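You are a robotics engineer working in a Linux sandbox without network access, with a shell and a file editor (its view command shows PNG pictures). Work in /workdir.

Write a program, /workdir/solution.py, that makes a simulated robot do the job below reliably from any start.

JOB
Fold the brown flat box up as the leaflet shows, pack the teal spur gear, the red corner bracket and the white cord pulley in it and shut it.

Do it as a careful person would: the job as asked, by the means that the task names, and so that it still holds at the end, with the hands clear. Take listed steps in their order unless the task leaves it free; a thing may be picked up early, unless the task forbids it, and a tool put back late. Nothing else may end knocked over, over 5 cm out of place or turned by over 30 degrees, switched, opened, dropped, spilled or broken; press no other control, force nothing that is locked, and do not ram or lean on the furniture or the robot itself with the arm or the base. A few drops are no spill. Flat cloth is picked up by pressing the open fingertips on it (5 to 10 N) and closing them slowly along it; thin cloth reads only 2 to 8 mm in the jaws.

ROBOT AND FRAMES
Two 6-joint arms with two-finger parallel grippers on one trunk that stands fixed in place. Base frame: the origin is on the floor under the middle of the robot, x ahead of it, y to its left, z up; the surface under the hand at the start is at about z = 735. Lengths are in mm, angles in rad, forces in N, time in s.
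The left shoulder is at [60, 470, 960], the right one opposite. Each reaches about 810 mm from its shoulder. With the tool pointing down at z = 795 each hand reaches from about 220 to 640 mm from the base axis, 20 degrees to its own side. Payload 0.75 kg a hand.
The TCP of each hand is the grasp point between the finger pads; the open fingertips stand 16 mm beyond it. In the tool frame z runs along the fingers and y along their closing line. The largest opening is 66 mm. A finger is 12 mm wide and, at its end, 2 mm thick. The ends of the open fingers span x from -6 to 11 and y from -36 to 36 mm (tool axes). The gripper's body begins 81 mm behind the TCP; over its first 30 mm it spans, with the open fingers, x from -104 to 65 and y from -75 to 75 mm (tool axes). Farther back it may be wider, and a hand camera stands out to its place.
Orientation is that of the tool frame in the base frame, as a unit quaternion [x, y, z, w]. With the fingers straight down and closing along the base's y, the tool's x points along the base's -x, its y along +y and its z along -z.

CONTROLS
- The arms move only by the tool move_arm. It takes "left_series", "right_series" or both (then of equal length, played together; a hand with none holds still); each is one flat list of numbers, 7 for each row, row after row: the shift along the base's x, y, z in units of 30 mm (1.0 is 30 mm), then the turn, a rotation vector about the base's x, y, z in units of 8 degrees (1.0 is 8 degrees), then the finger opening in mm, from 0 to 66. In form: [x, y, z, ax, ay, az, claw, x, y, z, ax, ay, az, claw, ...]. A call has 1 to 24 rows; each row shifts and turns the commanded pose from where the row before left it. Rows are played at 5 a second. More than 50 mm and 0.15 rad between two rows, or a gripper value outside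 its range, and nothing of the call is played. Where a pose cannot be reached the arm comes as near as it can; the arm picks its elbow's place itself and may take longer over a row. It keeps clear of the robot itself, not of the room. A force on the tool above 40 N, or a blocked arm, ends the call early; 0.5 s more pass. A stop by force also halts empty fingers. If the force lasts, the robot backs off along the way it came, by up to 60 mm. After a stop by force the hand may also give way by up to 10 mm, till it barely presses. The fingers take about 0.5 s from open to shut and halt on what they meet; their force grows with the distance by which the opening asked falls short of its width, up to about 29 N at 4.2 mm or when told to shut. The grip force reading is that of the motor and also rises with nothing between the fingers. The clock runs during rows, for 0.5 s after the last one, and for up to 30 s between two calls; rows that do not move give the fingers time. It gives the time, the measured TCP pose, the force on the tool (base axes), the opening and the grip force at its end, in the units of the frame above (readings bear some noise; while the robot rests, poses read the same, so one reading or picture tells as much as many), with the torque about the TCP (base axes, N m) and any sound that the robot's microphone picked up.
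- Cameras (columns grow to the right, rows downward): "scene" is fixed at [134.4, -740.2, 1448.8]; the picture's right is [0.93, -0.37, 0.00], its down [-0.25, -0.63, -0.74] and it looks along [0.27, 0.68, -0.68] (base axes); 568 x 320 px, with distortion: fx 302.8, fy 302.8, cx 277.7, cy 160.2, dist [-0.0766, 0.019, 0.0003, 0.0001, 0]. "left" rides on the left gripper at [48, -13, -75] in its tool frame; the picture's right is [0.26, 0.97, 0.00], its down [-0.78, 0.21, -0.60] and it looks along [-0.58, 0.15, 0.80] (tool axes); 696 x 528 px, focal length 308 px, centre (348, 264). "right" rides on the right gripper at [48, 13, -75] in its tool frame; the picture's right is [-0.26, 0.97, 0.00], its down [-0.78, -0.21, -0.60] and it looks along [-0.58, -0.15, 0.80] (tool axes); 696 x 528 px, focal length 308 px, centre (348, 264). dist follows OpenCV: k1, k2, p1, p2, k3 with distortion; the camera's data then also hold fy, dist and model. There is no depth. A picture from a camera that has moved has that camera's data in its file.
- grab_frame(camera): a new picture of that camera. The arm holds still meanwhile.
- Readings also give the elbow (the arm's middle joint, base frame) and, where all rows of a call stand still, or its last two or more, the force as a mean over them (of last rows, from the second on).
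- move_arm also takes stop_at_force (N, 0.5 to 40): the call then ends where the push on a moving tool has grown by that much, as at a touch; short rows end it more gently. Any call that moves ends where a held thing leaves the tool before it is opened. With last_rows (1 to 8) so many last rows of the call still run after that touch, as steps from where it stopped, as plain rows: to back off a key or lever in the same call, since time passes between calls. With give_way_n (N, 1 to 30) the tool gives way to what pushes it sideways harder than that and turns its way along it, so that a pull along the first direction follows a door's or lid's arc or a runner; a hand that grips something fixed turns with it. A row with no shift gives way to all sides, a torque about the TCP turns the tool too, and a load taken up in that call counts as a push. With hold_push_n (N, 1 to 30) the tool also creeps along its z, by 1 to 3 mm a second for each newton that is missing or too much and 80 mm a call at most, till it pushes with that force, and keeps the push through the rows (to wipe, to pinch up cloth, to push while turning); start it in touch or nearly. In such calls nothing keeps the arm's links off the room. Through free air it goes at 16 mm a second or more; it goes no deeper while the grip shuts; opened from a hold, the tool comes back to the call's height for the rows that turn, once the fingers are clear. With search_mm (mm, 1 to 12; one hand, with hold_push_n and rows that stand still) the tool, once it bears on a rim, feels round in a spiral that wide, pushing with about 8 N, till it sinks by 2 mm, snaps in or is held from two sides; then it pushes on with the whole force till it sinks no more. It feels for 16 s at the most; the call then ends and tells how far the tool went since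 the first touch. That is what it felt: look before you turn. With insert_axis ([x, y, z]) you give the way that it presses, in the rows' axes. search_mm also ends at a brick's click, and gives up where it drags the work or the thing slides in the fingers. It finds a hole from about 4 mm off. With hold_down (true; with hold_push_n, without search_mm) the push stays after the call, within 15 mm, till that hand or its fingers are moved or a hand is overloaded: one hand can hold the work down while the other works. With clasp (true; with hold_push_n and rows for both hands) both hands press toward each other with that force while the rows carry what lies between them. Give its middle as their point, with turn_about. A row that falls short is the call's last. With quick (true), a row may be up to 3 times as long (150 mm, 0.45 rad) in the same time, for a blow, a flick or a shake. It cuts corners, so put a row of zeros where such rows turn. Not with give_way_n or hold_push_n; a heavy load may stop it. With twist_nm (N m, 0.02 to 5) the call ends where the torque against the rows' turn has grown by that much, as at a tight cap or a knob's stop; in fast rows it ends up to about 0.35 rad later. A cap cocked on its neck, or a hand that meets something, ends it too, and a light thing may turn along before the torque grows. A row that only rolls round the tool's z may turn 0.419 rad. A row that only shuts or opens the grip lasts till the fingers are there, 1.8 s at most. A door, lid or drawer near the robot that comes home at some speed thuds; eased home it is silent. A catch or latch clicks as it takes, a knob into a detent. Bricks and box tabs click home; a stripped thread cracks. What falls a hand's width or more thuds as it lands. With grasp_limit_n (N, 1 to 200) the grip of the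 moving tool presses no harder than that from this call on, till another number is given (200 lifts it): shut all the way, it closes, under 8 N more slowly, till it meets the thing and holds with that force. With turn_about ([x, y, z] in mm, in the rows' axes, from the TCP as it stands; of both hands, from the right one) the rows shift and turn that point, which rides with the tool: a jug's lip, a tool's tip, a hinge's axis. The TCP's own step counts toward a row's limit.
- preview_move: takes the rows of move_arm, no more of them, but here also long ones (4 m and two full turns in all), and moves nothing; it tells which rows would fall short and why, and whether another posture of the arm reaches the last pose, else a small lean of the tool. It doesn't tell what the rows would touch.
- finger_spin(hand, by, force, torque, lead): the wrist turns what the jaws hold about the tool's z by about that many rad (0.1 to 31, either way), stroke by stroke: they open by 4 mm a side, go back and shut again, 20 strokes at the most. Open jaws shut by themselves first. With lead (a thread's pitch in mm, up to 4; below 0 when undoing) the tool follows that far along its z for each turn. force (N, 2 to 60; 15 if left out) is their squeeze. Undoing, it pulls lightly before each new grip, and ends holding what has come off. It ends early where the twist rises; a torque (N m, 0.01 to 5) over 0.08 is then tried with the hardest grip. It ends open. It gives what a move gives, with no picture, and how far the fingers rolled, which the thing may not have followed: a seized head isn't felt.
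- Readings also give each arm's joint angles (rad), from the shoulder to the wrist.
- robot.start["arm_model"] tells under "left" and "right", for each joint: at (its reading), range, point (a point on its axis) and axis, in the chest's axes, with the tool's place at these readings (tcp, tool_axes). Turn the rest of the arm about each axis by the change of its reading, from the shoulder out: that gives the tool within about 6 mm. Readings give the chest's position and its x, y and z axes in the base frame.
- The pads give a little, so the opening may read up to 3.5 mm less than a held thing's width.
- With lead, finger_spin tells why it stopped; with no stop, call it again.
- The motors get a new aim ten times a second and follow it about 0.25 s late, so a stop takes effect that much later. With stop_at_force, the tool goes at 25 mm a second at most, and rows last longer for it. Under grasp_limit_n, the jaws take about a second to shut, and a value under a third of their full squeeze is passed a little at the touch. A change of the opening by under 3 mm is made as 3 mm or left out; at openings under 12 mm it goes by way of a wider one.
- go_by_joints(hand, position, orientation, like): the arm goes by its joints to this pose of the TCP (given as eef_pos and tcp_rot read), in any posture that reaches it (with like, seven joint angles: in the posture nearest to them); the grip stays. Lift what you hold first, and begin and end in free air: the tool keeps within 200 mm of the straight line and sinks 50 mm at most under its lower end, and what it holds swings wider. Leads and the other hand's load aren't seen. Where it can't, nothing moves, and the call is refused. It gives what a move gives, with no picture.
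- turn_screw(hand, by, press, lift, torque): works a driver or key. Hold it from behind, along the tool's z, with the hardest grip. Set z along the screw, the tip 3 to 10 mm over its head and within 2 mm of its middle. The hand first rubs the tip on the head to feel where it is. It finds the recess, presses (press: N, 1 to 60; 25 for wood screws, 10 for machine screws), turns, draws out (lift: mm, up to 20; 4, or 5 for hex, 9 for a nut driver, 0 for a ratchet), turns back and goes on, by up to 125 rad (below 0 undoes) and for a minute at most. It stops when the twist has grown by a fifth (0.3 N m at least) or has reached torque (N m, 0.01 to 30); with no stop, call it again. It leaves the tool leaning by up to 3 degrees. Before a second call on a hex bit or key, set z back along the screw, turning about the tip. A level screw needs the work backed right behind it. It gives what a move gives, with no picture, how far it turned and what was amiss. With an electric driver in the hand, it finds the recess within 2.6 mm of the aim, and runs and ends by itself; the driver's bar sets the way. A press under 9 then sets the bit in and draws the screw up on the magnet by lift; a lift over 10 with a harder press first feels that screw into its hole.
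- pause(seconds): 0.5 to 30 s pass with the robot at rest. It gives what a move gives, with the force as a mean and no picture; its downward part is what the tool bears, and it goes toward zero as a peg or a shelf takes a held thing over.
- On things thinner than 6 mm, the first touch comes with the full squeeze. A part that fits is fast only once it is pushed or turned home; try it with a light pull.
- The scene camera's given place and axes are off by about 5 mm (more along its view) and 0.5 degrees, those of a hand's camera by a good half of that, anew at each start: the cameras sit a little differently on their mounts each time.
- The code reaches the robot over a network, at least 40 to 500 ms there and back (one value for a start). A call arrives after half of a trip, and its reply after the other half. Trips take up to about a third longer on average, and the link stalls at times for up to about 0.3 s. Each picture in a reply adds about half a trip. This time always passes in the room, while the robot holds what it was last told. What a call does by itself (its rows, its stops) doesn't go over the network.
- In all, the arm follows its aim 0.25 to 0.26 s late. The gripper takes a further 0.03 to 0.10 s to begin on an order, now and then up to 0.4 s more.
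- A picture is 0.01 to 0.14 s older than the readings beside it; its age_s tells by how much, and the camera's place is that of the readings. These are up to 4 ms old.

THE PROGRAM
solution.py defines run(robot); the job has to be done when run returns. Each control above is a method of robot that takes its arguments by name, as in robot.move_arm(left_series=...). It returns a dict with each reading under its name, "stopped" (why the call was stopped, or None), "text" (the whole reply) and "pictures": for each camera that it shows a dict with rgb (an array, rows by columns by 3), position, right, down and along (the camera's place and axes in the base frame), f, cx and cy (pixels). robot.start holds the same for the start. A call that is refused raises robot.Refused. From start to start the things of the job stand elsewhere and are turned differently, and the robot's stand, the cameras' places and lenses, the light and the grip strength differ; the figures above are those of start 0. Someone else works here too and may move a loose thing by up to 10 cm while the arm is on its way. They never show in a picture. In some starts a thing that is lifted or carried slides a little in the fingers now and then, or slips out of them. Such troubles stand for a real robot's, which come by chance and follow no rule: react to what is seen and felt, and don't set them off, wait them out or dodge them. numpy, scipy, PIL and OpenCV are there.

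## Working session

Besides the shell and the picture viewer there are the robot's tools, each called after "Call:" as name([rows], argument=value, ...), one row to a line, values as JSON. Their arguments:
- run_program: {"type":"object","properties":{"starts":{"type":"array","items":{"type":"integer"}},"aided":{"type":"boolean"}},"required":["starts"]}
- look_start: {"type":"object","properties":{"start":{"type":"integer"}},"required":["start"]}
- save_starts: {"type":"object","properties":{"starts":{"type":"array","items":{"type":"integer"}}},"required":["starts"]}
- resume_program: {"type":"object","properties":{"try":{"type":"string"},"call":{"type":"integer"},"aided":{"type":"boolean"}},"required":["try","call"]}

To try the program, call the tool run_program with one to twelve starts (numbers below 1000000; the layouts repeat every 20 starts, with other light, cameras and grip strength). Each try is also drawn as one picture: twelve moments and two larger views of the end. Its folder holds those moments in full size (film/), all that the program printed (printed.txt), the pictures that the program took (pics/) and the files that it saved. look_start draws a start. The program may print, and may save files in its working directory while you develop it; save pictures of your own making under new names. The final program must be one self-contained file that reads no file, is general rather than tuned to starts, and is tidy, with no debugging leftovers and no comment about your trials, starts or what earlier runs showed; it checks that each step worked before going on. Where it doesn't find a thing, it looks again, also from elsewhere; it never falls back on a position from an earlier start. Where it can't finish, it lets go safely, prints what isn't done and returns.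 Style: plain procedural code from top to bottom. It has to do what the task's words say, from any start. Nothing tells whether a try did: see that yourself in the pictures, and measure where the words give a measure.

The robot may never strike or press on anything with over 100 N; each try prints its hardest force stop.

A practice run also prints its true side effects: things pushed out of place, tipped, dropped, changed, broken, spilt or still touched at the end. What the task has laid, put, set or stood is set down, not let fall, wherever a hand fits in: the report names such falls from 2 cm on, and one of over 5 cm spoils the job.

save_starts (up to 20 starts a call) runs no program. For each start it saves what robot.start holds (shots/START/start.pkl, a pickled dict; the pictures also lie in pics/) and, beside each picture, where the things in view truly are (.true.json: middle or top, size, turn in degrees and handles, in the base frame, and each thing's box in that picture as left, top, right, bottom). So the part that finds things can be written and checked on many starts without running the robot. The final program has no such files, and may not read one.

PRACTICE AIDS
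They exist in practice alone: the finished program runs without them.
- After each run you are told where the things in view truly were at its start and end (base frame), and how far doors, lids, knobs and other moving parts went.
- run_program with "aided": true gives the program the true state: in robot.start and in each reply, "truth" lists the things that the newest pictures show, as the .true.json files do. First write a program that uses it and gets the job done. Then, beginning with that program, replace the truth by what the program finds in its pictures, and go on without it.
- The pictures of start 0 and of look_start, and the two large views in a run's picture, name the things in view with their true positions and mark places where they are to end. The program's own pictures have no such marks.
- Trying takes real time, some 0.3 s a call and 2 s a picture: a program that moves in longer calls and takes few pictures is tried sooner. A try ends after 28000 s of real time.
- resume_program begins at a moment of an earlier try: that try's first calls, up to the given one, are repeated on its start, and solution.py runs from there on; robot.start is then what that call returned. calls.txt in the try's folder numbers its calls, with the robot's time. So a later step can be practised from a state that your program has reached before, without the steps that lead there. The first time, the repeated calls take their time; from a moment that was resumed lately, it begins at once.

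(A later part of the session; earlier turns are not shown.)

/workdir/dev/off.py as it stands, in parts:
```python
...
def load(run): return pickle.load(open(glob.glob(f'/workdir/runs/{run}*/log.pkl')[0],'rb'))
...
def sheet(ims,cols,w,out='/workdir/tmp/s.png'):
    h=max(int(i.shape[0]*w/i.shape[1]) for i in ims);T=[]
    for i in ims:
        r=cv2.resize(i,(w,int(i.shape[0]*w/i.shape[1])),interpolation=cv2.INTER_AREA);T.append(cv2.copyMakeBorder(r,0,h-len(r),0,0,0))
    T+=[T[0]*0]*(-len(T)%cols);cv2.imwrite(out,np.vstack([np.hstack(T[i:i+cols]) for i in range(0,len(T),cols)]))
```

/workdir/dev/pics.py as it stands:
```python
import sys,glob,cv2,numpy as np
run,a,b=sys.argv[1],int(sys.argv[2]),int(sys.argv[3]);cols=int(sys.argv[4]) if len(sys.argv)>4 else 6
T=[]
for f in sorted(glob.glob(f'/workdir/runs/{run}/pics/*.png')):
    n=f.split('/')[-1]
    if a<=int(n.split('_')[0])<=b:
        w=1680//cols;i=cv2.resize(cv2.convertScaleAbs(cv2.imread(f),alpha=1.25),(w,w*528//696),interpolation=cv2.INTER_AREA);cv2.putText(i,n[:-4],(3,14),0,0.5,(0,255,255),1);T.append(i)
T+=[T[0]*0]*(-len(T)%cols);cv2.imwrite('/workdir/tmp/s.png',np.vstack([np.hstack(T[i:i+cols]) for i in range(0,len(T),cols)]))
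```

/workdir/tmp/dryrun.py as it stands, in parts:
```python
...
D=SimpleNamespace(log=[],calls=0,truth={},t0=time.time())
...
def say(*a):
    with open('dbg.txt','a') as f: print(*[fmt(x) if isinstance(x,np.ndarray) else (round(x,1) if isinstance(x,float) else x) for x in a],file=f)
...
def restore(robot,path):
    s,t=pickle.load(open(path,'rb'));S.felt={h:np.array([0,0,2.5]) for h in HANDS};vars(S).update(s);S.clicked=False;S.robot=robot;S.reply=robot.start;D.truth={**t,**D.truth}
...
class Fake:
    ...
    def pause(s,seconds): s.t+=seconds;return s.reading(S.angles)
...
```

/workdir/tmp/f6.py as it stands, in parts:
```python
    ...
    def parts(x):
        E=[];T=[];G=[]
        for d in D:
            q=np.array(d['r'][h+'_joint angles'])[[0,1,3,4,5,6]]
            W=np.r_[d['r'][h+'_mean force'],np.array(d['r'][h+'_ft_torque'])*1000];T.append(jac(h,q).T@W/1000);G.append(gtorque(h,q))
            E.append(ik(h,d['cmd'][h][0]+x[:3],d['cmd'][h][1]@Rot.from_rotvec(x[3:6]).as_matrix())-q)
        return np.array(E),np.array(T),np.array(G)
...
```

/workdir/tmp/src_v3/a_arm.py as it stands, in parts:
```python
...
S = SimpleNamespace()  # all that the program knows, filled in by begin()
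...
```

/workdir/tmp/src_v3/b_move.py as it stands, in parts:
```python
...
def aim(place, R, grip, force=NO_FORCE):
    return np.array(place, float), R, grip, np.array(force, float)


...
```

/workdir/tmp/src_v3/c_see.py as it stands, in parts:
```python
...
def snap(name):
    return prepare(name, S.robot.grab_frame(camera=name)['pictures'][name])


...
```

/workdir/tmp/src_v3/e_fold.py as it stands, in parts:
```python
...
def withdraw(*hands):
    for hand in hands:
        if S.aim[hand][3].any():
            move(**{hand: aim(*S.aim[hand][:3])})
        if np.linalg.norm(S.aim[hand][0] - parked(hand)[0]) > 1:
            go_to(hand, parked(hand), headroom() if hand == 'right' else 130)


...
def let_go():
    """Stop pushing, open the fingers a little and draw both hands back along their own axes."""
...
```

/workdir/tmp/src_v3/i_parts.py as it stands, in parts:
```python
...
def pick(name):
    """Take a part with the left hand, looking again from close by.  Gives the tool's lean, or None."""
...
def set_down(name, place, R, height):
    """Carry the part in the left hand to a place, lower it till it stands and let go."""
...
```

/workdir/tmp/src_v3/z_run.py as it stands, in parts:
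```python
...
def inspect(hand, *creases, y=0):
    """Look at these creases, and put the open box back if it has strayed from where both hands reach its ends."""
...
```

```bash
cd /workdir && ls runs/068_start230 | head -30; ls runs/068_start230/pics | tail -50 | tr '\n' ' '; cat dev/off.py | head -60; python3 - <<'E'
import pickle
L=pickle.load(open('/workdir/runs/068_start230/log.pkl','rb'))
print(type(L),len(L))
print(L[0] if isinstance(L,list) else L.keys())
E
```

```text
calls.txt
cp_s0.pkl
cp_s1.pkl
cp_s2.pkl
cp_s3.pkl
cp_s4.pkl
cp_s5.pkl
cp_s6.pkl
cp_s7.pkl
cp_s8.pkl
cp_s9.pkl
dbg.txt
film
film.png
log.pkl
pics
printed.txt
solution.py
441_left.json 441_left.png 444_left.json 444_left.png 446_left.json 446_left.png 455_left.json 455_left.png 459_left.json 459_left.png 462_left.json 462_left.png 464_left.json 464_left.png 466_left.json 466_left.png 468_left.json 468_left.png 470_left.json 470_left.png 478_left.json 478_left.png 482_left.json 482_left.png 486_left.json 486_left.png 489_left.json 489_left.png 491_left.json 491_left.png 493_left.json 493_left.png 495_left.json 495_left.png 497_left.json 497_left.png 499_left.json 499_left.png 505_left.json 505_left.png 507_left.json 507_left.png 515_left.json 515_left.png 521_left.json 521_left.png 524_left.json 524_left.png 549_left.json 549_left.png # offline helpers: exec(open('dev/off.py').read())
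import glob,pickle,sys,copy
for f in sorted(glob.glob('/workdir/src/[a-z]_*.py'))+['/workdir/dev/hooks.py']: exec(compile(open(f).read(),f,'exec'))
say=lambda *a:print(*[fmt(x) if isinstance(x,np.ndarray) else x for x in a])
D.verbose=False
def load(run): return pickle.load(open(glob.glob(f'/workdir/runs/{run}*/log.pkl')[0],'rb'))
def enter(e):
    vars(S).update(copy.deepcopy(e['S']));D.truth=e['truth'];D.fresh=e['truth'];return prepare(e['name'],e['pic'])
def draw(v,x=None,col=(255,255,0),im=None,scale=1):
    x=S.x if x is None else x
    if im is None: im=cv2.resize(np.ascontiguousarray(v.rgb.astype(np.uint8)[...,::-1]),None,fx=scale,fy=scale,interpolation=cv2.INTER_CUBIC)
    uv,d=pixels(v,camera(v,x),placed(x,EDGE,EDGE_PANEL))
    for p in uv[d>20]: cv2.circle(im,tuple(np.clip(np.round((p+.5)*scale-.5),-9999,9999).astype(int)),0,col,-1)
    return im
def sheet(ims,cols,w,out='/workdir/tmp/s.png'):
    h=max(int(i.shape[0]*w/i.shape[1]) for i in ims);T=[]
    for i in ims:
        r=cv2.resize(i,(w,int(i.shape[0]*w/i.shape[1])),interpolation=cv2.INTER_AREA);T.append(cv2.copyMakeBorder(r,0,h-len(r),0,0,0))
    T+=[T[0]*0]*(-len(T)%cols);cv2.imwrite(out,np.vstack([np.hstack(T[i:i+cols]) for i in range(0,len(T),cols)]))
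<class 'list'> 76
{'name': 'scene', 'pic': {'position': array([ 234.3, -762.3, 1328. ]), 'right': array([ 0.9872, -0.1596,  0.    ]), 'down': array([-0.0974, -0.6022, -0.7924]), 'along': array([ 0.1265,  0.7822, -0.61  ]), 'f': 342.7, 'cx': 277.7, 'cy': 160.2, 'fy': 342.7, 'dist': array([-0.0766,  0.019 ,  0.0003,  0.0001,  0.    ]), 'model': 'radial', 'age_s': 0.097, 'rgb': array([[[  1,   4,   2],
        [  9,   9,  11],
        [  6,   6,   7],
        ...,
        [128, 124, 114],
        [125, 124, 112],
        [130, 130, 117]],

       [[  2,   4,   0],
        [  4,   4,   3],
        [  5,   6,   5],
        ...,
        [130, 127, 117],
        [126, 124, 112],
        [127, 126, 115]],

       [[  7,   8,   4],
        [  5,   7,   4],
        [  4,   5,   4],
        ...,
        [128, 127, 116],
        [129, 127, 115],
        [129, 124, 117]],

       ...,

       [[ 57,  57,  59],
        [ 56,  58,  58],
        [ 57,  58,  57],
        ...,
        [ 46,  60,  52],
        [ 44,  57,  47],
        [ 42,  58,  46]],

       [[ 56,  57,  58],
        [ 57,  59,  59],
        [ 59,  60,  60],
        ...,
        [ 50,  65,  53],
        [ 50,  62,  50],
        [ 48,  61,  52]],

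       [[ 56,  57,  57],
        [ 58,  60,  61],
        [ 65,  63,  64],
        ...,
        [ 52,  67,  55],
        [ 56,  70,  58],
        [ 50,  66,  56]]], shape=(320, 568, 3), dtype=uint8)}, 'S': {'clicked': False, 'cast': {'scene': (array([0.98301119, 1.        , 1.06703477]), 1)}, 'x': array([0., 0., 0., 0., 0., 0., 0., 0., 0., 0., 0., 0., 0., 0., 0., 0., 0.,
       0., 0., 0., 0., 0., 0., 0., 0., 0., 0., 0., 0., 0., 0., 0., 0., 0.,
       0., 0., 0., 0., 0., 0., 0., 0., 0., 0., 0., 0., 0., 0., 0., 0., 0.,
       0., 0., 0., 0., 0., 0., 0., 0.]), 'P': array([[4.38649084e-04, 0.00000000e+00, 0.00000000e+00, ...,
        0.00000000e+00, 0.00000000e+00, 0.00000000e+00],
       [0.00000000e+00, 1.49262536e-04, 0.00000000e+00, ...,
        0.00000000e+00, 0.00000000e+00, 0.00000000e+00],
       [0.00000000e+00, 0.00000000e+00, 1.49262536e-04, ...,
        0.00000000e+00, 0.00000000e+00, 0.00000000e+00],
       ...,
       [0.00000000e+00, 0.00000000e+00, 0.00000000e+00, ...,
        3.04617420e-06, 0.00000000e+00, 0.00000000e+00],
       [0.00000000e+00, 0.00000000e+00, 0.00000000e+00, ...,
        0.00000000e+00, 3.04617420e-06, 0.00000000e+00],
       [0.00000000e+00, 0.00000000e+00, 0.00000000e+00, ...,
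        0.00000000e+00, 0.00000000e+00, 3.04617420e-06]], shape=(59, 59)), 'point': {'left': array([ 3.4,  0. , 15.3]), 'right': array([ 3.4,  0. , 15.3])}, 'command': {'left': (array([271.84401929, 308.02211113, 978.02905768]), array([[-9.02987102e-01,  4.29413940e-01,  1.47635103e-02],
       [ 4.29344715e-01,  9.03107551e-01, -7.73740155e-03],
       [-1.66555858e-02, -6.48138666e-04, -9.99861076e-01]])), 'right': (array([ 273.45231639, -308.77206564,  978.04360405]), array([[-0.90637925, -0.42216391,  0.01594631],
       [-0.42199387,  0.9065054 ,  0.0130049 ],
       [-0.01994562,  0.00505813, -0.99978827]]))}, 'angles': {'left': array([ 6.48366469e-01, -2.57446427e-01,  2.13354743e+00, -2.40930672e-18,
        1.26549165e+00,  2.12034156e-01]), 'right': array([ 6.48366469e-01, -2.57446427e-01,  2.13354743e+00, -5.75480706e-18,
        1.26549165e+00,  2.12034156e-01])}, 'aim': {'left': (array([270., 310., 960.]), array([[-0.90630779,  0.42261826,  0.        ],
       [ 0.42261826,  0.90630779,  0.        ],
       [ 0.        ,  0.        , -1.        ]]), 66.0, array([0., 0., 0.])), 'right': (array([ 270., -310.,  960.]), array([[-0.90630779, -0.42261826,  0.        ],
       [-0.42261826,  0.90630779,  0.        ],
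       [ 0.        ,  0.        , -1.        ]]), 66.0, array([0., 0., 0.]))}, 'felt': {'left': array([0., 0., 0.]), 'right': array([0., 0., 0.])}, 'way': {'left': array([ 1.        , -1.        ,  1.        , -1.        ,  0.38081382,
       -0.57780376]), 'right': array([-1.        , -1.        ,  1.        ,  0.27279892, -1.        ,
       -1.        ])}, 'lag': {'left': array([-3.462925  ,  0.2459945 , -0.80181235, -0.2268785 , -1.25392674,
       -0.44738773, -0.59716866, -0.9032908 , -0.1       ,  4.44428747,
       11.41116299,  9.10315623,  2.97028867,  3.01056472,  3.99108431]), 'right': array([-1.02565318, -0.07376779, -5.55812255,  0.22132145,  0.36255666,
        1.15683307, -0.60234529, -0.87737106, -0.1       ,  4.32875425,
       11.20792013,  9.16605278,  2.99847421,  2.97533897,  3.96010106])}, 'lag_cov': {'left': array([[ 3.78823543e-01, -5.41491609e-02, -1.38255814e-03,
        -9.80538243e-02, -1.11573050e+00, -9.61947382e-02,
         2.01662024e-03, -2.64064114e-03,  0.00000000e+00,
         1.37824929e-01,  7.91757570e-02,  6.97228579e-02,
        -3.19448586e-02,  2.05915840e-03, -1.91700085e-03],
       [-5.41491609e-02,  3.48376801e-01,  1.04746756e-03,
        -5.97289283e-01,  7.00740421e-01, -1.26967959e-01,
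        -1.52785205e-03,  2.00062902e-03,  0.00000000e+00,
         1.81915874e-01, -5.99859309e-02, -5.28241307e-02,
        -4.21641929e-02, -1.56008023e-03, -2.53025986e-03],
       [-1.38255814e-03,  1.04746756e-03,  7.70219976e-01,
         4.82284963e-02, -2.24037305e-01, -1.58748738e-14,
        -3.43872366e-03,  3.26761875e-02,  0.00000000e+00,
        -8.54175151e-16, -1.35009827e-01,  2.37115482e-01,
        -2.64161148e-15, -4.72267691e-03, -3.25428196e-16],
       [-9.80538243e-02, -5.97289283e-01,  4.82284963e-02,
         3.18818432e+00, -8.98487619e-01, -3.10913185e-01,
        -6.15547277e-04,  2.56007374e-03,  0.00000000e+00,
         5.72551752e-02, -2.41673770e-02,  8.82659866e-04,
         2.82841292e-01,  2.56376540e-03, -6.19598172e-03],
       [-1.11573050e+00,  7.00740421e-01, -2.24037305e-01,
        -8.98487619e-01,  7.16853889e+00, -6.69302617e-02,
         2.85942053e-03, -1.18923886e-02,  0.00000000e+00,
         1.23253179e-02,  1.12265453e-01, -4.10024679e-03,
         6.08872270e-02, -1.19095376e-02, -1.33380859e-03],
       [-9.61947382e-02, -1.26967959e-01, -1.58751394e-14,
        -3.10913185e-01, -6.69302617e-02,  3.56058267e+01,
        -6.13977732e-17, -4.22653446e-16,  0.00000000e+00,
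        -2.56924300e-01, -2.41057542e-15, -8.47944599e-15,
        -3.07250235e-02,  1.90436802e-16, -2.69364777e-01],
       [ 2.01662024e-03, -1.52785205e-03, -3.43872366e-03,
        -6.15547277e-04,  2.85942053e-03, -6.12940127e-17,
         2.25492935e-02,  3.67091848e-05,  0.00000000e+00,
         3.19111106e-18, -2.73121581e-04,  1.08249263e-04,
         1.89506668e-17,  1.87203933e-05, -2.83523632e-19],
       [-2.64064114e-03,  2.00062902e-03,  3.26761875e-02,
         2.56007374e-03, -1.18923886e-02, -4.22815527e-16,
         3.67091848e-05,  6.11210372e-03,  0.00000000e+00,
        -3.49558674e-17,  1.44126169e-03, -1.96352001e-03,
        -1.21950831e-16, -1.97320497e-04, -1.21909821e-17],
       [ 0.00000000e+00,  0.00000000e+00,  0.00000000e+00,
         0.00000000e+00,  0.00000000e+00,  0.00000000e+00,
         0.00000000e+00,  0.00000000e+00,  9.02250000e-04,
         0.00000000e+00,  0.00000000e+00,  0.00000000e+00,
         0.00000000e+00,  0.00000000e+00,  0.00000000e+00],
       [ 1.37824929e-01,  1.81915874e-01, -8.37580572e-16,
         5.72551752e-02,  1.23253179e-02, -2.56924300e-01,
         3.21253549e-18, -3.51062789e-17,  0.00000000e+00,
         9.70139790e-01,  1.26129315e-16, -2.79385611e-16,
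         5.65806369e-03,  7.20065722e-18, -5.12007320e-03],
       [ 7.91757570e-02, -5.99859309e-02, -1.35009827e-01,
        -2.41673770e-02,  1.12265453e-01, -2.40650161e-15,
        -2.73121581e-04,  1.44126169e-03,  0.00000000e+00,
         1.25288157e-16,  9.91776807e-01,  4.25004032e-03,
         7.44033686e-16,  7.34992777e-04, -1.11315942e-17],
       [ 6.97228579e-02, -5.28241307e-02,  2.37115482e-01,
         8.82659866e-04, -4.10024679e-03, -8.47618981e-15,
         1.08249263e-04, -1.96352001e-03,  0.00000000e+00,
        -2.78580201e-16,  4.25004032e-03,  9.83222207e-01,
        -5.72234513e-16, -1.53639702e-03, -1.68542316e-16],
       [-3.19448586e-02, -4.21641929e-02, -2.64481201e-15,
         2.82841292e-01,  6.08872270e-02, -3.07250235e-02,
         1.89451902e-17, -1.21917794e-16,  0.00000000e+00,
         5.65806369e-03,  7.43818666e-16, -5.72097016e-16,
         4.73913889e-01,  1.56849334e-17, -6.12298523e-04],
       [ 2.05915840e-03, -1.56008023e-03, -4.72267691e-03,
         2.56376540e-03, -1.19095376e-02,  1.90501159e-16,
         1.87203933e-05, -1.97320497e-04,  0.00000000e+00,
         7.28544703e-18,  7.34992777e-04, -1.53639702e-03,
         1.56661921e-17,  4.90929614e-01,  4.90502515e-19],
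       [-1.91700085e-03, -2.53025986e-03, -3.25433490e-16,
        -6.19598172e-03, -1.33380859e-03, -2.69364777e-01,
        -2.85591406e-19, -1.21877521e-17,  0.00000000e+00,
        -5.12007320e-03, -1.12127783e-17, -1.68607206e-16,
        -6.12298523e-04,  4.89219991e-19,  1.68885701e+00]]), 'right': array([[ 3.74603242e-01, -5.10071252e-02,  1.20854342e-01,
         6.06749823e-01, -9.02698416e-01,  1.39164084e-01,
         1.53208088e-03,  2.46659915e-03,  0.00000000e+00,
        -1.27292207e-01,  6.01519617e-02,  1.09489374e-01,
         1.42020677e-03, -2.54839297e-02, -4.79974084e-03],
       [-5.10071252e-02,  4.03283295e-01,  9.15628782e-02,
        -1.13085909e+00, -3.41513617e-01, -1.83683432e-01,
         1.16075048e-03,  1.86876958e-03,  0.00000000e+00,
         1.68013677e-01,  4.55729324e-02,  8.29524376e-02,
        -1.87453866e-03, -1.93073903e-02,  6.33520408e-03],
       [ 1.20854342e-01,  9.15628782e-02,  4.89869817e-01,
        -2.00420156e-01, -9.31017863e-01,  2.49341787e-14,
        -2.32743332e-03,  2.09627390e-02,  0.00000000e+00,
         1.34349233e-15, -9.13787787e-02,  1.45911033e-01,
         7.79891122e-17,  5.84473571e-02, -1.21530850e-15],
       [ 6.06749823e-01, -1.13085909e+00, -2.00420156e-01,
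         6.90466872e+00, -3.03138581e-01, -2.09166897e+00,
         1.21882541e-03, -8.91886866e-03,  0.00000000e+00,
         1.07942613e-01,  4.78530479e-02, -5.03941587e-02,
         1.23568353e-02,  3.17288933e-02,  7.21412360e-02],
       [-9.02698416e-01, -3.41513617e-01, -9.31017863e-01,
        -3.03138581e-01,  5.56174645e+00,  4.50273447e-01,
         5.66184686e-03, -4.14310925e-02,  0.00000000e+00,
        -2.32367994e-02,  2.22293222e-01, -2.34097522e-01,
        -2.66005515e-03,  1.47391196e-01, -1.55298393e-02],
       [ 1.39164084e-01, -1.83683432e-01,  2.49505224e-14,
        -2.09166897e+00,  4.50273447e-01,  1.06103074e+01,
         2.08347383e-16,  6.21708337e-16,  0.00000000e+00,
        -7.58582781e-01,  8.18005364e-15,  1.85068972e-14,
        -3.88012207e-03,  2.09352083e-15,  1.32827766e+00],
       [ 1.53208088e-03,  1.16075048e-03, -2.32743332e-03,
         1.21882541e-03,  5.66184686e-03,  2.08133901e-16,
         2.25448885e-02,  8.31405555e-05,  0.00000000e+00,
        -4.10352470e-18, -4.46072302e-04,  4.69777947e-04,
        -6.66351913e-19, -2.31681636e-04, -4.20886156e-18],
       [ 2.46659915e-03,  1.86876958e-03,  2.09627390e-02,
        -8.91886866e-03, -4.14310925e-02,  6.21780079e-16,
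         8.31405555e-05,  5.62269834e-03,  0.00000000e+00,
         5.53626814e-17,  3.26423205e-03, -5.77417817e-03,
         3.75127401e-18,  2.44201790e-03, -4.21517057e-17],
       [ 0.00000000e+00,  0.00000000e+00,  0.00000000e+00,
         0.00000000e+00,  0.00000000e+00,  0.00000000e+00,
         0.00000000e+00,  0.00000000e+00,  9.02250000e-04,
         0.00000000e+00,  0.00000000e+00,  0.00000000e+00,
         0.00000000e+00,  0.00000000e+00,  0.00000000e+00],
       [-1.27292207e-01,  1.68013677e-01,  1.33259805e-15,
         1.07942613e-01, -2.32367994e-02, -7.58582781e-01,
        -4.14186314e-18,  5.57156215e-17,  0.00000000e+00,
         9.61974160e-01, -1.62616215e-16,  4.92302934e-16,
         2.00237475e-04,  1.42535357e-16,  2.61633653e-02],
       [ 6.01519617e-02,  4.55729324e-02, -9.13787787e-02,
         4.78530479e-02,  2.22293222e-01,  8.17167202e-15,
        -4.46072302e-04,  3.26423205e-03,  0.00000000e+00,
        -1.61110986e-16,  9.84986483e-01,  1.84442384e-02,
        -2.61620488e-17, -9.09619399e-03, -1.65246680e-16],
       [ 1.09489374e-01,  8.29524376e-02,  1.45911033e-01,
        -5.03941587e-02, -2.34097522e-01,  1.84968904e-14,
         4.69777947e-04, -5.77417817e-03,  0.00000000e+00,
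         4.89802973e-16,  1.84442384e-02,  9.53551271e-01,
         1.33378181e-17,  1.90142893e-02, -7.47799196e-16],
       [ 1.42020677e-03, -1.87453866e-03,  7.80406008e-17,
         1.23568353e-02, -2.66005515e-03, -3.88012207e-03,
        -6.66131989e-19,  3.74943182e-18,  0.00000000e+00,
         2.00237475e-04, -2.61534142e-17,  1.33257824e-17,
         4.91016142e-01,  8.56903730e-18,  1.33824618e-04],
       [-2.54839297e-02, -1.93073903e-02,  5.84473571e-02,
         3.17288933e-02,  1.47391196e-01,  2.09525172e-15,
        -2.31681636e-04,  2.44201790e-03,  0.00000000e+00,
         1.43586520e-16, -9.09619399e-03,  1.90142893e-02,
         8.56363514e-18,  4.81625375e-01, -1.45688897e-18],
       [-4.79974084e-03,  6.33520408e-03, -1.21587219e-15,
         7.21412360e-02, -1.55298393e-02,  1.32827766e+00,
        -4.21622449e-18, -4.21492313e-17,  0.00000000e+00,
         2.61633653e-02, -1.65535761e-16, -7.48144326e-16,
         1.33824618e-04, -1.39719074e-18,  1.64841297e+00]])}, 'reply': {'stopped': None, 'text': "time_s: 3.0\nleft_eef_pos: [276.7, 307.7, 974.1]\nleft_tcp_rot: [0.217, 0.976, -0.001, 0.002]\nleft_wrist_force: [6.4, -3.0, 1.1]\nleft_ft_torque: [-0.03, -0.03, 0.06]\nleft_opening: 65.9\nleft_grip_force: 0.0\nleft_joint angles: [0.642, -0.248, 0.0, 2.129, 0.002, 1.257, 0.202]\nleft_elbow: [47.0, 479.0, 1265.0]\nright_eef_pos: [273.3, -308.1, 979.4]\nright_tcp_rot: [-0.217, 0.976, 0.001, 0.001]\nright_wrist_force: [5.3, 4.7, 1.0]\nright_ft_torque: [-0.07, -0.02, -0.1]\nright_opening: 65.9\nright_grip_force: 0.0\nright_joint angles: [0.648, -0.262, 0.0, 2.124, 0.002, 1.279, 0.209]\nright_elbow: [44.0, -482.0, 1265.1]\nleft joints allow a turn about the tool's z of: [3.142, -2.793]\nright joints allow a turn about the tool's z of: [2.793, -3.142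]\nchest position: [0.2, 0.0, 960.2]\nchest axes: [[1.0, 0.0, 0.0], [0.0, 1.0, 0.0], [0.0, 0.0, 1.0]]", 'time_s': 3.0, 'left_eef_pos': [276.7, 307.7, 974.1], 'left_tcp_rot': [0.217, 0.976, -0.001, 0.002], 'left_wrist_force': [6.4, -3.0, 1.1], 'left_ft_torque': [-0.03, -0.03, 0.06], 'left_opening': 65.9, 'left_grip_force': 0.0, 'left_joint angles': [0.642, -0.248, 0.0, 2.129, 0.002, 1.257, 0.202], 'left_elbow': [47.0, 479.0, 1265.0], 'right_eef_pos': [273.3, -308.1, 979.4], 'right_tcp_rot': [-0.217, 0.976, 0.001, 0.001], 'right_wrist_force': [5.3, 4.7, 1.0], 'right_ft_torque': [-0.07, -0.02, -0.1], 'right_opening': 65.9, 'right_grip_force': 0.0, 'right_joint angles': [0.648, -0.262, 0.0, 2.124, 0.002, 1.279, 0.209], 'right_elbow': [44.0, -482.0, 1265.1], "left joints allow a turn about the tool's z of": [3.142, -2.793], "right joints allow a turn about the tool's z of": [2.793, -3.142], 'chest position': [0.2, 0.0, 960.2], 'chest axes': [[1.0, 0.0, 0.0], [0.0, 1.0, 0.0], [0.0, 0.0, 1.0]], 'truth': [{'name': 'brown flat box', 'centre': [340.0, -31.0, 736.0], 'size': [183.0, 173.0, 3.0], 'yaw': -168.0, 'tilt': 0, 'foot_top_z': [735.0, 738.0]}, {'name': 'teal spur gear', 'centre': [476.0, 249.0, 743.0], 'size': [47.0, 47.0, 17.0], 'yaw': -40.0, 'tilt': 0, 'foot_top_z': [735.0, 752.0]}, {'name': 'brown flat box inside', 'top': [340.0, -33.0, 738.0], 'size': [156.0, 136.0], 'yaw': -168.0}, {'name': 'red corner bracket', 'centre': [373.0, 292.0, 743.0], 'size': [56.0, 30.0, 17.0], 'yaw': 169.0, 'tilt': 0, 'foot_top_z': [735.0, 752.0]}, {'name': 'white cord pulley', 'centre': [249.0, 208.0, 743.0], 'size': [42.0, 42.0, 16.0], 'yaw': -43.0, 'tilt': 0, 'foot_top_z': [735.0, 751.0]}, {'name': 'brown flat box right lid wing', 'centre': [281.0, -274.0, 736.0], 'handles': [[268.0, -289.0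, 736.0]], 'moves': 'turns', 'axis': [-0.21, 0.98, 0.0], 'pivot': [301.0, -266.0, 736.0], 'now': 0.0, 'shut_open': [90.0, 0.0]}, {'name': 'brown flat box lid', 'centre': [386.0, -248.0, 736.0], 'moves': 'turns', 'axis': [-0.98, -0.21, 0.0], 'pivot': [369.0, -168.0, 736.0], 'now': 0.0, 'shut_open': [90.0, 0.0]}, {'name': 'brown flat box lid flap', 'centre': [407.0, -349.0, 736.0], 'handles': [[410.0, -364.0, 736.0]], 'moves': 'turns', 'axis': [-0.98, -0.21, 0.0], 'pivot': [403.0, -327.0, 736.0], 'now': 0.0, 'shut_open': [90.0, 0.0]}, {'name': 'brown flat box right back ear', 'centre': [248.0, -166.0, 736.0], 'handles': [[257.0, -187.0, 736.0]], 'moves': 'turns', 'axis': [-0.98, -0.21, 0.0], 'pivot': [241.0, -138.0, 736.0], 'now': 0.0, 'shut_open': [90.0, 0.0]}, {'name': 'brown flat box inner wall', 'centre': [304.0, 137.0, 736.0], 'handles': [[300.0, 155.0, 736.0]], 'moves': 'turns', 'axis': [0.98, 0.21, 0.0], 'pivot': [309.0, 112.0, 736.0], 'now': -0.0, 'shut_open': [90.0, 0.0]}, {'name': 'brown flat box back wall', 'centre': [363.0, -142.0, 736.0], 'moves': 'turns', 'axis': [-0.98, -0.21, 0.0], 'pivot': [358.0, -116.0, 736.0], 'now': -0.0, 'shut_open': [90.0, 0.0]}, {'name': 'brown flat box wall top', 'centre': [310.0, 109.0, 736.0], 'moves': 'turns', 'axis': [0.98, 0.21, 0.0], 'pivot': [311.0, 105.0, 736.0], 'now': -0.0, 'shut_open': [90.0, 0.0]}, {'name': 'brown flat box front wall', 'centre': [316.0, 79.0, 736.0], 'moves': 'turns', 'axis': [0.98, 0.21, 0.0], 'pivot': [322.0, 53.0, 736.0], 'now': -0.0, 'shut_open': [90.0, 0.0]}, {'name': 'brown flat box left lid wing', 'centre': [492.0, -229.0, 736.0], 'handles': [[510.0, -237.0, 736.0]], 'moves': 'turns', 'axis': [0.21, -0.98, 0.0], 'pivot': [471.0, -230.0, 736.0], 'now': 0.0, 'shut_open': [90.0, 0.0]}, {'name': 'brown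 flat box left front ear', 'centre': [432.0, 103.0, 736.0], 'handles': [[417.0, 123.0, 736.0]], 'moves': 'turns', 'axis': [0.98, 0.21, 0.0], 'pivot': [438.0, 75.0, 736.0], 'now': -0.0, 'shut_open': [90.0, 0.0]}, {'name': 'brown flat box right front ear', 'centre': [201.0, 54.0, 736.0], 'handles': [[200.0, 77.0, 736.0]], 'moves': 'turns', 'axis': [0.98, 0.21, 0.0], 'pivot': [206.0, 25.0, 736.0], 'now': -0.0, 'shut_open': [90.0, 0.0]}]}}, 'truth': {'brown flat box': {'name': 'brown flat box', 'centre': [340.0, -31.0, 736.0], 'size': [183.0, 173.0, 3.0], 'yaw': -168.0, 'tilt': 0, 'foot_top_z': [735.0, 738.0]}, 'teal spur gear': {'name': 'teal spur gear', 'centre': [476.0, 249.0, 743.0], 'size': [47.0, 47.0, 17.0], 'yaw': -40.0, 'tilt': 0, 'foot_top_z': [735.0, 752.0]}, 'brown flat box inside': {'name': 'brown flat box inside', 'top': [340.0, -33.0, 738.0], 'size': [156.0, 136.0], 'yaw': -168.0}, 'red corner bracket': {'name': 'red corner bracket', 'centre': [373.0, 292.0, 743.0], 'size': [56.0, 30.0, 17.0], 'yaw': 169.0, 'tilt': 0, 'foot_top_z': [735.0, 752.0]}, 'white cord pulley': {'name': 'white cord pulley', 'centre': [249.0, 208.0, 743.0], 'size': [42.0, 42.0, 16.0], 'yaw': -43.0, 'tilt': 0, 'foot_top_z': [735.0, 751.0]}, 'brown flat box back wall': {'name': 'brown flat box back wall', 'centre': [363.0, -142.0, 736.0], 'moves': 'turns', 'axis': [-0.98, -0.21, 0.0], 'pivot': [358.0, -116.0, 736.0], 'now': -0.0, 'shut_open': [90.0, 0.0]}, 'brown flat box left side': {'name': 'brown flat box left side', 'centre': [455.0, -7.0, 736.0], 'moves': 'turns', 'axis': [0.21, -0.98, 0.0], 'pivot': [429.0, -12.0, 736.0], 'now': 0.0, 'shut_open': [90.0, 0.0]}, 'brown flat box right side': {'name': 'brown flat box right side', 'centre': [224.0, -56.0, 736.0], 'moves': 'turns', 'axis':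 [-0.21, 0.98, 0.0], 'pivot': [250.0, -50.0, 736.0], 'now': 0.0, 'shut_open': [90.0, 0.0]}, 'brown flat box front wall': {'name': 'brown flat box front wall', 'centre': [316.0, 79.0, 736.0], 'moves': 'turns', 'axis': [0.98, 0.21, 0.0], 'pivot': [322.0, 53.0, 736.0], 'now': -0.0, 'shut_open': [90.0, 0.0]}, 'brown flat box left back ear': {'name': 'brown flat box left back ear', 'centre': [479.0, -117.0, 736.0], 'handles': [[473.0, -141.0, 736.0]], 'moves': 'turns', 'axis': [-0.98, -0.21, 0.0], 'pivot': [473.0, -88.0, 736.0], 'now': 0.0, 'shut_open': [90.0, 0.0]}, 'brown flat box right back ear': {'name': 'brown flat box right back ear', 'centre': [248.0, -166.0, 736.0], 'handles': [[257.0, -187.0, 736.0]], 'moves': 'turns', 'axis': [-0.98, -0.21, 0.0], 'pivot': [241.0, -138.0, 736.0], 'now': 0.0, 'shut_open': [90.0, 0.0]}, 'brown flat box wall top': {'name': 'brown flat box wall top', 'centre': [310.0, 109.0, 736.0], 'moves': 'turns', 'axis': [0.98, 0.21, 0.0], 'pivot': [311.0, 105.0, 736.0], 'now': -0.0, 'shut_open': [90.0, 0.0]}, 'brown flat box left front ear': {'name': 'brown flat box left front ear', 'centre': [432.0, 103.0, 736.0], 'handles': [[417.0, 123.0, 736.0]], 'moves': 'turns', 'axis': [0.98, 0.21, 0.0], 'pivot': [438.0, 75.0, 736.0], 'now': -0.0, 'shut_open': [90.0, 0.0]}, 'brown flat box inner wall': {'name': 'brown flat box inner wall', 'centre': [304.0, 137.0, 736.0], 'handles': [[300.0, 155.0, 736.0]], 'moves': 'turns', 'axis': [0.98, 0.21, 0.0], 'pivot': [309.0, 112.0, 736.0], 'now': -0.0, 'shut_open': [90.0, 0.0]}, 'brown flat box right front ear': {'name': 'brown flat box right front ear', 'centre': [201.0, 54.0, 736.0], 'handles': [[200.0, 77.0, 736.0]], 'moves': 'turns', 'axis': [0.98, 0.21, 0.0], 'pivot': [206.0, 25.0, 736.0], 'now': -0.0, 'shut_open':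 [90.0, 0.0]}, 'brown flat box lid': {'name': 'brown flat box lid', 'centre': [386.0, -248.0, 736.0], 'moves': 'turns', 'axis': [-0.98, -0.21, 0.0], 'pivot': [369.0, -168.0, 736.0], 'now': 0.0, 'shut_open': [90.0, 0.0]}, 'brown flat box right lid wing': {'name': 'brown flat box right lid wing', 'centre': [281.0, -274.0, 736.0], 'handles': [[268.0, -289.0, 736.0]], 'moves': 'turns', 'axis': [-0.21, 0.98, 0.0], 'pivot': [301.0, -266.0, 736.0], 'now': 0.0, 'shut_open': [90.0, 0.0]}, 'brown flat box lid flap': {'name': 'brown flat box lid flap', 'centre': [407.0, -349.0, 736.0], 'handles': [[410.0, -364.0, 736.0]], 'moves': 'turns', 'axis': [-0.98, -0.21, 0.0], 'pivot': [403.0, -327.0, 736.0], 'now': 0.0, 'shut_open': [90.0, 0.0]}, 'brown flat box left lid wing': {'name': 'brown flat box left lid wing', 'centre': [492.0, -229.0, 736.0], 'handles': [[510.0, -237.0, 736.0]], 'moves': 'turns', 'axis': [0.21, -0.98, 0.0], 'pivot': [471.0, -230.0, 736.0], 'now': 0.0, 'shut_open': [90.0, 0.0]}}, 'call': 2}
```

```bash
cd /workdir && ls runs/068_start230/pics | grep png | awk -F_ '$1>=370 && $1<=392' | tr '\n' ' '; python3 dev/pics.py 068_start230 370 386 2 2>&1 | tail -3 | cut -c1-200
```

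```text
376_right.png 
```

```bash
cd /workdir && python3 - <<'E'
exec(open('dev/off.py').read())
L=load('068_start230')
ims=[]
for e in L:
    if 370<=e['call']<=400:
        print(e['call'],e['name'])
        ims.append(np.ascontiguousarray(e['pic']['rgb'][...,::-1]))
sheet(ims[:6],3,560)
E
```

```text
371 left
374 left
376 left
386 left
389 left
391 left
399 left
```

View /workdir/tmp/s.png

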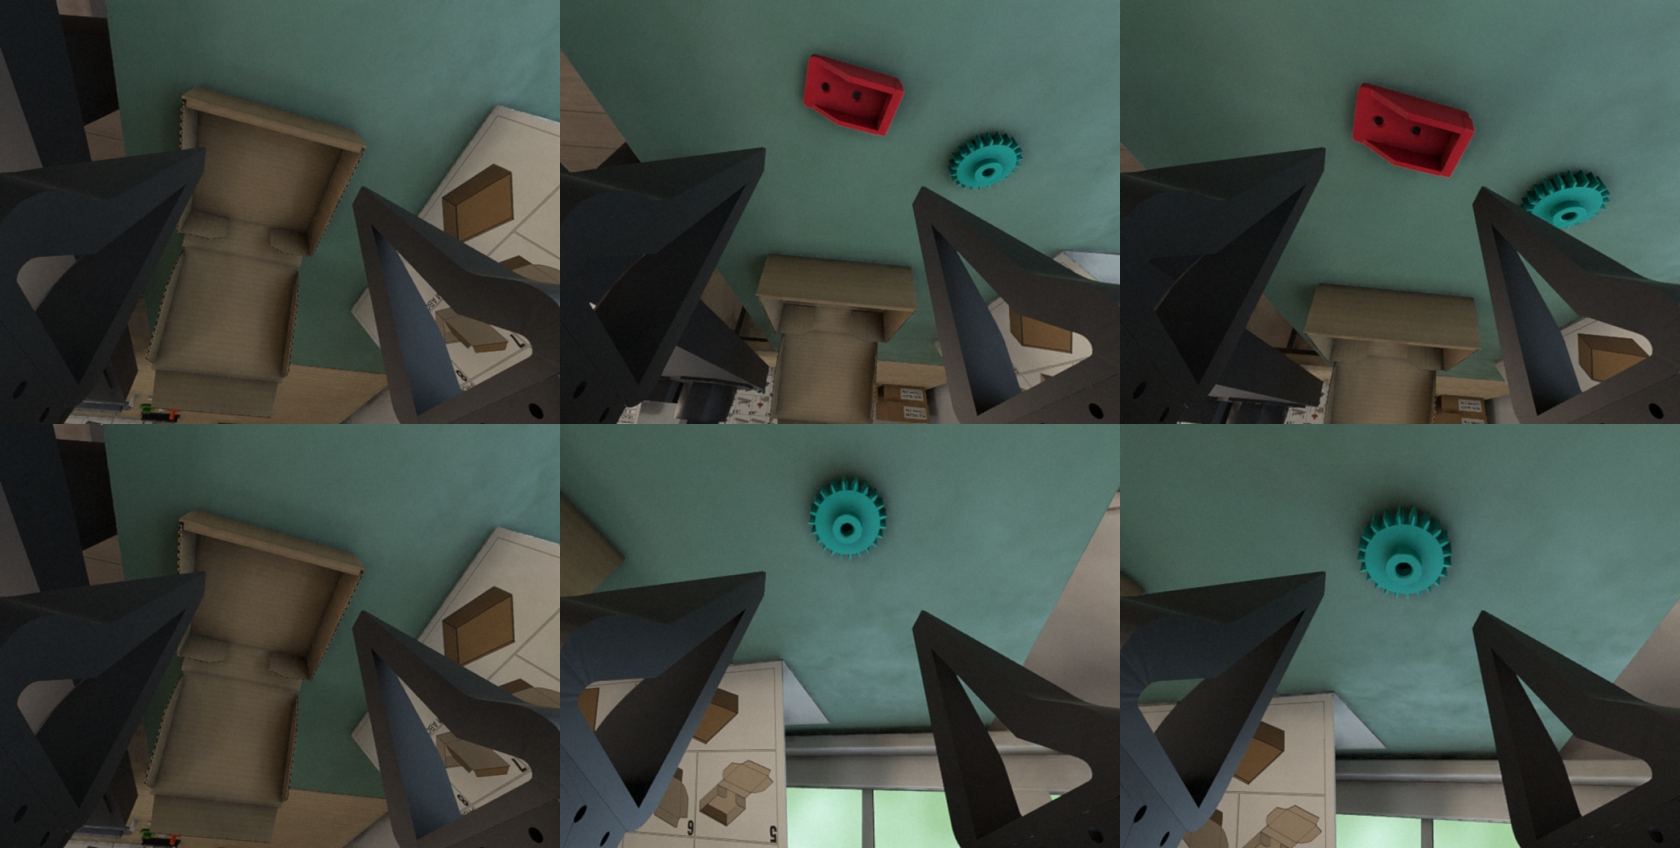

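```bash
cd /workdir && cat mk.sh dev/full.py && cat dev/hooks.py | cut -c1-220 | head -120
```

```text
#!/bin/bash
# usage: mk.sh experiment.py [out] -> solution.py with hooks
cd /workdir; cat src/[a-z]_*.py dev/hooks.py dev/dry.py $1 > ${2:-solution.py}; python3 -m py_compile ${2:-solution.py}
def main(robot):
    begin(robot);steps()
# ---- development hooks
import pickle,time,os,copy
D=SimpleNamespace(log=[],calls=0,truth={},t0=time.time())
def fmt(v): return ','.join(f'{x:.1f}' for x in v)
def say(*a):
    with open('dbg.txt','a') as f: print(*[fmt(x) if isinstance(x,np.ndarray) else (round(x,1) if isinstance(x,float) else x) for x in a],file=f)
class Spy:
    def __init__(s,r): s.r=r;s.start=r.start;s.Refused=r.Refused;s.note(r.start)
    def note(s,r):
        D.fresh={t['name']:t for t in r.get('truth') or []};D.truth.update(D.fresh)
    def __getattr__(s,n):
        def f(**k):
            r=getattr(s.r,n)(**k);D.calls+=1;s.note(r)
            extra=[l for l in r.get('text','').split('\n') if not l.startswith(('left_','right_','chest','time_s','right joints','left joints','stops so far'))]
            if n=='move_arm' and (extra or r['stopped']): say('  !',D.calls,r['stopped'],' '.join(extra)[:200])
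            if n=='grab_frame': D.pic=r['pictures'][k['camera']]
            return r
        return f
TN={'far side':'left side','near side':'right side','far front ear':'left front ear','far back ear':'left back ear','near front ear':'right front ear','near back ear':'right back ear','far wing':'left lid wing','near win
def tang(n):
    t=D.truth.get('brown flat box '+TN.get(n,n));return t['now'] if t else 0.
def abbr(n): return ''.join(w[0] for w in n.split()).upper() if n!='flap' else 'FL'
def tbox():
    b=D.truth.get('brown flat box');return np.array([*b['centre'][:2],(b['yaw']+360)%360-180]) if b else np.zeros(3)
def state():
    b=D.truth.get('brown flat box',{})
    return f"T[{','.join('%.0f'%v for v in tbox())}{' tilt%s'%b['tilt'] if b.get('tilt') else ''} "+' '.join(f"{abbr(n)}{tang(n):.0f}{'' if 'brown flat box '+TN.get(n,n) in D.fresh else '?'}" for n in NAMES[1:] if abs(ta
def est(): return f"E[{fmt(S.x[BOX]/[1,1,DEG])} "+' '.join(f"{abbr(n)}{angle(n):.0f}" for n in NAMES[1:] if abs(angle(n))>1.5)+']'
def rep(tag,*hs): say(tag,*[f"{h[0]} {fmt(in_box(where(h)))} e {fmt(box_axes().T@(S.aim[h][0]-where(h)))} F{np.linalg.norm(S.reply[h+'_wrist_force']):.0f}" for h in hs],state())
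def snapshot(): return copy.deepcopy({k:v for k,v in vars(S).items() if k!='robot' and k!='reply'})|{'reply':{k:v for k,v in S.reply.items() if k not in('pictures','arm_model')}}
_snap=snap
def snap(name):
    v=_snap(name);D.log.append(dict(name=name,pic=D.pic,S=snapshot(),truth=copy.deepcopy(D.truth),call=D.calls));return v
_fit=fit
def fit(view,*a):
    t=time.time();r=_fit(view,*a)
    if D.verbose: say(f' fit#{len(D.log)-1}',view.name,round(r,2)*100,est(),state())
    return r
D.verbose=True
def checkpoint(name):
    pickle.dump((snapshot(),D.truth),open(f'cp_{name}.pkl','wb'));say('== checkpoint',name,'call',D.calls)
def restore(robot,path):
    s,t=pickle.load(open(path,'rb'));S.felt={h:np.array([0,0,2.5]) for h in HANDS};vars(S).update(s);S.clicked=False;S.robot=robot;S.reply=robot.start;D.truth={**t,**D.truth}
def run(robot):
    try: main(Spy(robot))
    finally: pickle.dump(D.log,open('log.pkl','wb'));say('real',round(time.time()-D.t0),'calls',D.calls)
def cheat():
    "estimate := truth + gauge offset"
    S.x[BOX]=(tbox()+D.gauge)*[1,1,DEG]
    for n in NAMES[1:]: S.x[INDEX[n]]=tang(n)*DEG
D.gauge=np.array([3.4,-5.3,0])
def peek(hand,x,y,turn=0,lean=20,toward=0,dist=250,z=25):
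    t=at(x,y,z);r=heading(hand,t);go_to(hand,view_of(hand,t,tool(r+turn,lean,r+toward),dist));v=snap(hand);say('peek',len(D.log)-1,state());return v
_learn_lag=learn_lag
def learn_lag(h):
    A=lag_terms(h,S.angles[h],S.way[h]);miss=inverse(h,*S.command[h])-read_angles(h)-A@S.lag[h];d=jacobian(h,S.angles[h])@miss
    if np.linalg.norm(d[:3])>4.5: say('  lag miss',h,d[:3],d[3:]/DEG)
    _learn_lag(h)
_take_over=take_over
def take_over(h):
    _take_over(h);say('  take over',h,S.command[h][0]-read_pose(h)[0])
def parts_report():
    return ' | '.join(f"{n.split()[-1][:4]} {fmt(S.parts[n].place[:2]) if n in S.parts else None} {S.parts[n].flaw if n in S.parts else 0:.0f} T{D.truth[n]['centre'] if n in D.truth else None}" for n in PARTS)
def steps(first=0,last=99):
    D.verbose=False
    for i,(what,step) in list(enumerate(STEPS))[first:last]:
        say('#### STEP',i,what,'t',S.reply['time_s'],'real',round(time.time()-D.t0))
        try: ok=step()
        except Exception as e:
            import traceback;say('EXC',traceback.format_exc()[-600:]);ok=False
        say('#### RESULT',i,ok,est(),state());checkpoint(f's{i}')
        if not ok: return False
    return True
```

```bash
cd /workdir && cat src/z_run* dev/final_run.py; ls dev | tr '\n' ' '
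```

```text
# ---------------------------------------------------------------- the job

ENDS_POSE = np.array([362, -15, 0.0])  # where both hands reach the front wall and the lid
BESIDE_SIDES = [(-172, -90), (172, -90), (172, 90), (-172, 90)]  # where fingers land on the mat, box frame
BEFORE_FRONT = [(-15, 190), (62, 190), (62, 230), (-15, 230)]
TRIES = 4


def find_box():
    """Find the flat blank and calibrate both arms on it.  Failing that, begin anew with the hands' cameras too."""
    for tries in range(TRIES):
        reset_estimate()
        move(free=True, left=parked('left'), right=parked('right'))
        views = [snap('scene')]
        for hand in HANDS[::-1][:tries]:
            go_to(hand, view_of(hand, np.array([420, -100, TABLE]), tool(45 * MIRROR[hand]), 400))
            views.append(snap(hand))
            withdraw(hand)
        S.x[BOX] = find_blank(views)[1:]
        if fit(views[0]) < 0.7:
            doubt(BOX, [20, 20, 4 * DEG])
        if calibrate('right') and calibrate('left'):
            return True
    return False


def place_for_sides():
    survey()
    edge = np.percentile(S.cells[S.mat & (abs(S.cells[..., 1] - 50) < 150)][:, 0], 1)
    pose = np.array([np.clip(edge + 156, 400, 425), -90, -10 * DEG])
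    say('edge', edge)
    cleared = clear_away(swept(S.x[BOX], pose, BESIDE_SIDES), swept(pose, ENDS_POSE, BEFORE_FRONT))
    withdraw('left')
    return cleared and bring_box(pose, 'right')


def sides_up():
    for name in ('far side', 'near side'):
        for _ in range(TRIES):
            if angle(name) < 78:
                attempt(fold_side, name)
                look('right', name)
    return min(angle('far side'), angle('near side')) >= 78


def place_for_ends():
    zone = swept(S.x[BOX], ENDS_POSE, BEFORE_FRONT)
    survey()
    cleared = clear_away(zone, zone)
    withdraw('left')
    return cleared and bring_box(ENDS_POSE, 'left')


def put_back():
    """Take the half-folded box by a side and slide it back to its place."""
    x = -91.5 if at(-91.5, 0, 0)[0] > 245 else 91.5
    go_to('left', aim(at(x, 45, 80), box_tool(-90, 20, -90), 58))
    move(step=12, left=aim(at(x, 25, 30), box_tool(-90, 20, -90), 58))
    move(wait=2, left=aim(*S.aim['left'][:2], 0))
    if 0.6 < S.reply['left_opening'] < 6:
        S.x[BOX] = ENDS_POSE
        doubt(BOX, [10, 10, 5 * DEG])
        move(step=8, left=aim(at(x, 25, 30), box_tool(-90, 20, -90), 0))
    rep(('put back', S.reply['left_opening']), 'left')
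    move(wait=2, left=aim(*S.aim['left'][:2], 30))
    move(step=12, left=aim(at(x, 45, 80), box_tool(-90, 20, -90), 30))
    clear_report('put back')


def inspect(hand, *creases, y=0):
    """Look at these creases, and put the open box back if it has strayed from where both hands reach its ends."""
    look(hand, *creases, y=y)
    dx, dy, turn = S.x[BOX] - ENDS_POSE
    if not (-10 < dx < 32 and abs(dy) < 35 and abs(turn) < 12 * DEG) and angle('back wall') + angle('lid') < 120:
        attempt(put_back)
        look(hand, y=y)


def ears_in():
    for end, hand, y in (('front', 'left', 60), ('back', 'right', -60)):
        ears = [f'far {end} ear', f'near {end} ear']
        for tries in range(TRIES + 1):
            inspect(hand, *ears, y=y)
            standing_out = [name for name in ears if angle(name) < 70]
            if not standing_out:
                break
            if tries == TRIES:
                return False
            attempt(fold_ears, standing_out)
    return True


def front_wall_in():
    inspect('left', y=60)
    for _ in range(TRIES):
        if angle('front wall') < 80 or angle('wall top') < 72:
            attempt(roll_front_wall)
            inspect('left', 'front wall', y=40)
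    return angle('front wall') >= 80 and angle('wall top') >= 72


def lid_up():
    inspect('right', y=-150)
    for _ in range(TRIES):
        if angle('back wall') < 25:
            attempt(raise_lid)
            inspect('right', 'back wall', y=-130)
    return angle('back wall') >= 25


def wings_and_flap_in():
    for name, least in (('far wing', 85), ('near wing', 85), ('flap', 40)):
        for _ in range(TRIES):
            if angle(name) < least:
                finished = attempt(fold_flap) if name == 'flap' else attempt(fold_wing, name)
                inspect('right', *([name] if finished else ['back wall', name]), y=-130)
        if angle(name) < least:
            return False
    return True


def parts_in():
    for _ in range(TRIES):
        for name in PARTS:
            if name not in S.parts or not inside(S.parts[name].place):
                inspect('left', y=20)
                attempt(pack, name)
        go_to('left', view_of('left', at(0, -10, 0), box_tool(-90), 250))
        view = snap('left')
        withdraw('left')
        S.parts = {name: see_part(view, name) for name in PARTS if see_part(view, name)}
        say('packed', parts_report(), state())
        if sum(inside(part.place) for part in S.parts.values()) == len(PARTS):
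            return True
    return False


def lid_shut():
    inspect('left', y=20)
    for _ in range(TRIES):
        attempt(press_lid if angle('back wall') + angle('lid') > 150 else shut_lid)
        inspect('left', 'back wall')
        if angle('back wall') + angle('lid') > 175:
            return True
    return False


STEPS = (
    ('find the flat box', find_box),
    ('lay it where both hands reach its sides', place_for_sides),
    ('fold the sides up', sides_up),
    ('lay it where both hands reach its ends', place_for_ends),
    ('fold the ears in', ears_in),
    ('fold the front wall up and roll the inner wall in', front_wall_in),
    ('fold the back wall up', lid_up),
    ('fold the wings and the flap in', wings_and_flap_in),
    ('pack the parts', parts_in),
    ('shut the lid', lid_shut),
)


def carry_out(step):
    """Do a step of the job; if trouble cuts it short, take the hands away and go on from where it got to."""
    for _ in range(2):
        try:
            return step()
        except (LookupError, RuntimeError, S.robot.Refused) as trouble:
            print('Trouble:', trouble)
            with suppress(RuntimeError, S.robot.Refused):
                let_go()
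                withdraw('right', 'left')
    return False


def run(robot):
    begin(robot)
    for done, (_, step) in enumerate(STEPS):
        if not carry_out(step):
            print('Not done:', '; '.join(task for task, _ in STEPS[done:]))
            return
    print('The box is folded, packed and shut.')
base0.py base1.py base2.py base3.py build_final.py cal10.py calib_off.py col1.py col2.py col3.py d1.py d10.py d11.py d12.py d13.py d14.py d2.py d3.py d4.py d5.py d6.py d7.py d8.py d9.py dry.py e1.py e10.py e11.py e12.py e2.py e3.py e4.py e5.py e6.py e7.py e8.py e9.py ed.py f.sh final_run.py flatfit.py full.py hooks.py kin.py lay.py legs.py off.py ortho.py pics.py pul.py pul2.py pul_show.py r7.py r7b.py sheet.py sumrun.py t.sh t7.py t7b.py v.sh x1.py x10.py x11.py x12.py x13.py x14.py x15.py x16.py x2.py x3.py x4.py x5.py x6.py x7.py x8.py x9.py 
```

```bash
cd /workdir && cat > dev/x20.py <<'E'
def main(robot):
    restore(robot,'/workdir/runs/068_start230/cp_s7.pkl');D.verbose=False
    inner=S.robot
    class Log:
        start=inner.start;Refused=inner.Refused
        def __getattr__(s,n):
            def f(**k):
                r=getattr(inner,n)(**k)
                if n=='move_arm' and 'left_series' in k and r['left_eef_pos'][2]<800:
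                    say('   mv',len(k['left_series'])//7,'pos',np.array(r['left_eef_pos']),'F',np.array(r['left_wrist_force']),'T',r['left_ft_torque'],'op',r['left_opening'],'gf',r['left_grip_force'],'q',r['left_joint angles'],[t['centre']+[t['yaw'],t['tilt']] for t in r.get('truth') or [] if 'bracket' in t['name']])
                return r
            return f
    S.robot=Log()
    inspect('left',y=20)
    name='red corner bracket'
    for k in range(4):
        try:
            lean=pick(name);say('picked',lean)
            place,R=S.aim['left'][:2]
            set_down(name,S.parts[name].place,R,20)
        except RuntimeError as e:
            say('STOP',str(e)[:80])
            for _ in range(3): S.reply=S.robot.pause(seconds=0.5);say('pause',S.reply['left_wrist_force'],S.reply['left_eef_pos'],S.reply['left_opening'])
            snap('left');let_go();withdraw('left')
E
./mk.sh dev/x20.py && grep -n "def let_go" -A14 src/*.py | cut -c1-160
```

```text
src/e_fold.py:302:def let_go():
src/e_fold.py-303-    """Stop pushing, open the fingers a little and draw both hands back along their own axes."""
src/e_fold.py-304-    for hand in HANDS:
src/e_fold.py-305-        steer(hand, TIP)
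src/e_fold.py-306-    move(**{h: aim(where(h), S.aim[h][1], S.aim[h][2]) for h in HANDS})
src/e_fold.py-307-    move(wait=2, **{h: aim(*S.aim[h][:2], min(OPEN, S.reply[h + '_opening'] + 14)) for h in HANDS})
src/e_fold.py-308-    move(step=12, **{h: aim(S.aim[h][0] - 45 * S.aim[h][1][:, 2] + 10 * UP, *S.aim[h][1:3]) for h in HANDS})
src/e_fold.py-309-
src/e_fold.py-310-
src/e_fold.py-311-def attempt(step, *arguments):
src/e_fold.py-312-    """Do one step and take the hands away.  Gives False if a force, a refusal or a missed grip ended it early."""
src/e_fold.py-313-    finished = True
src/e_fold.py-314-    try:
src/e_fold.py-315-        step(*arguments)
src/e_fold.py-316-    except (RuntimeError, S.robot.Refused) as trouble:
```

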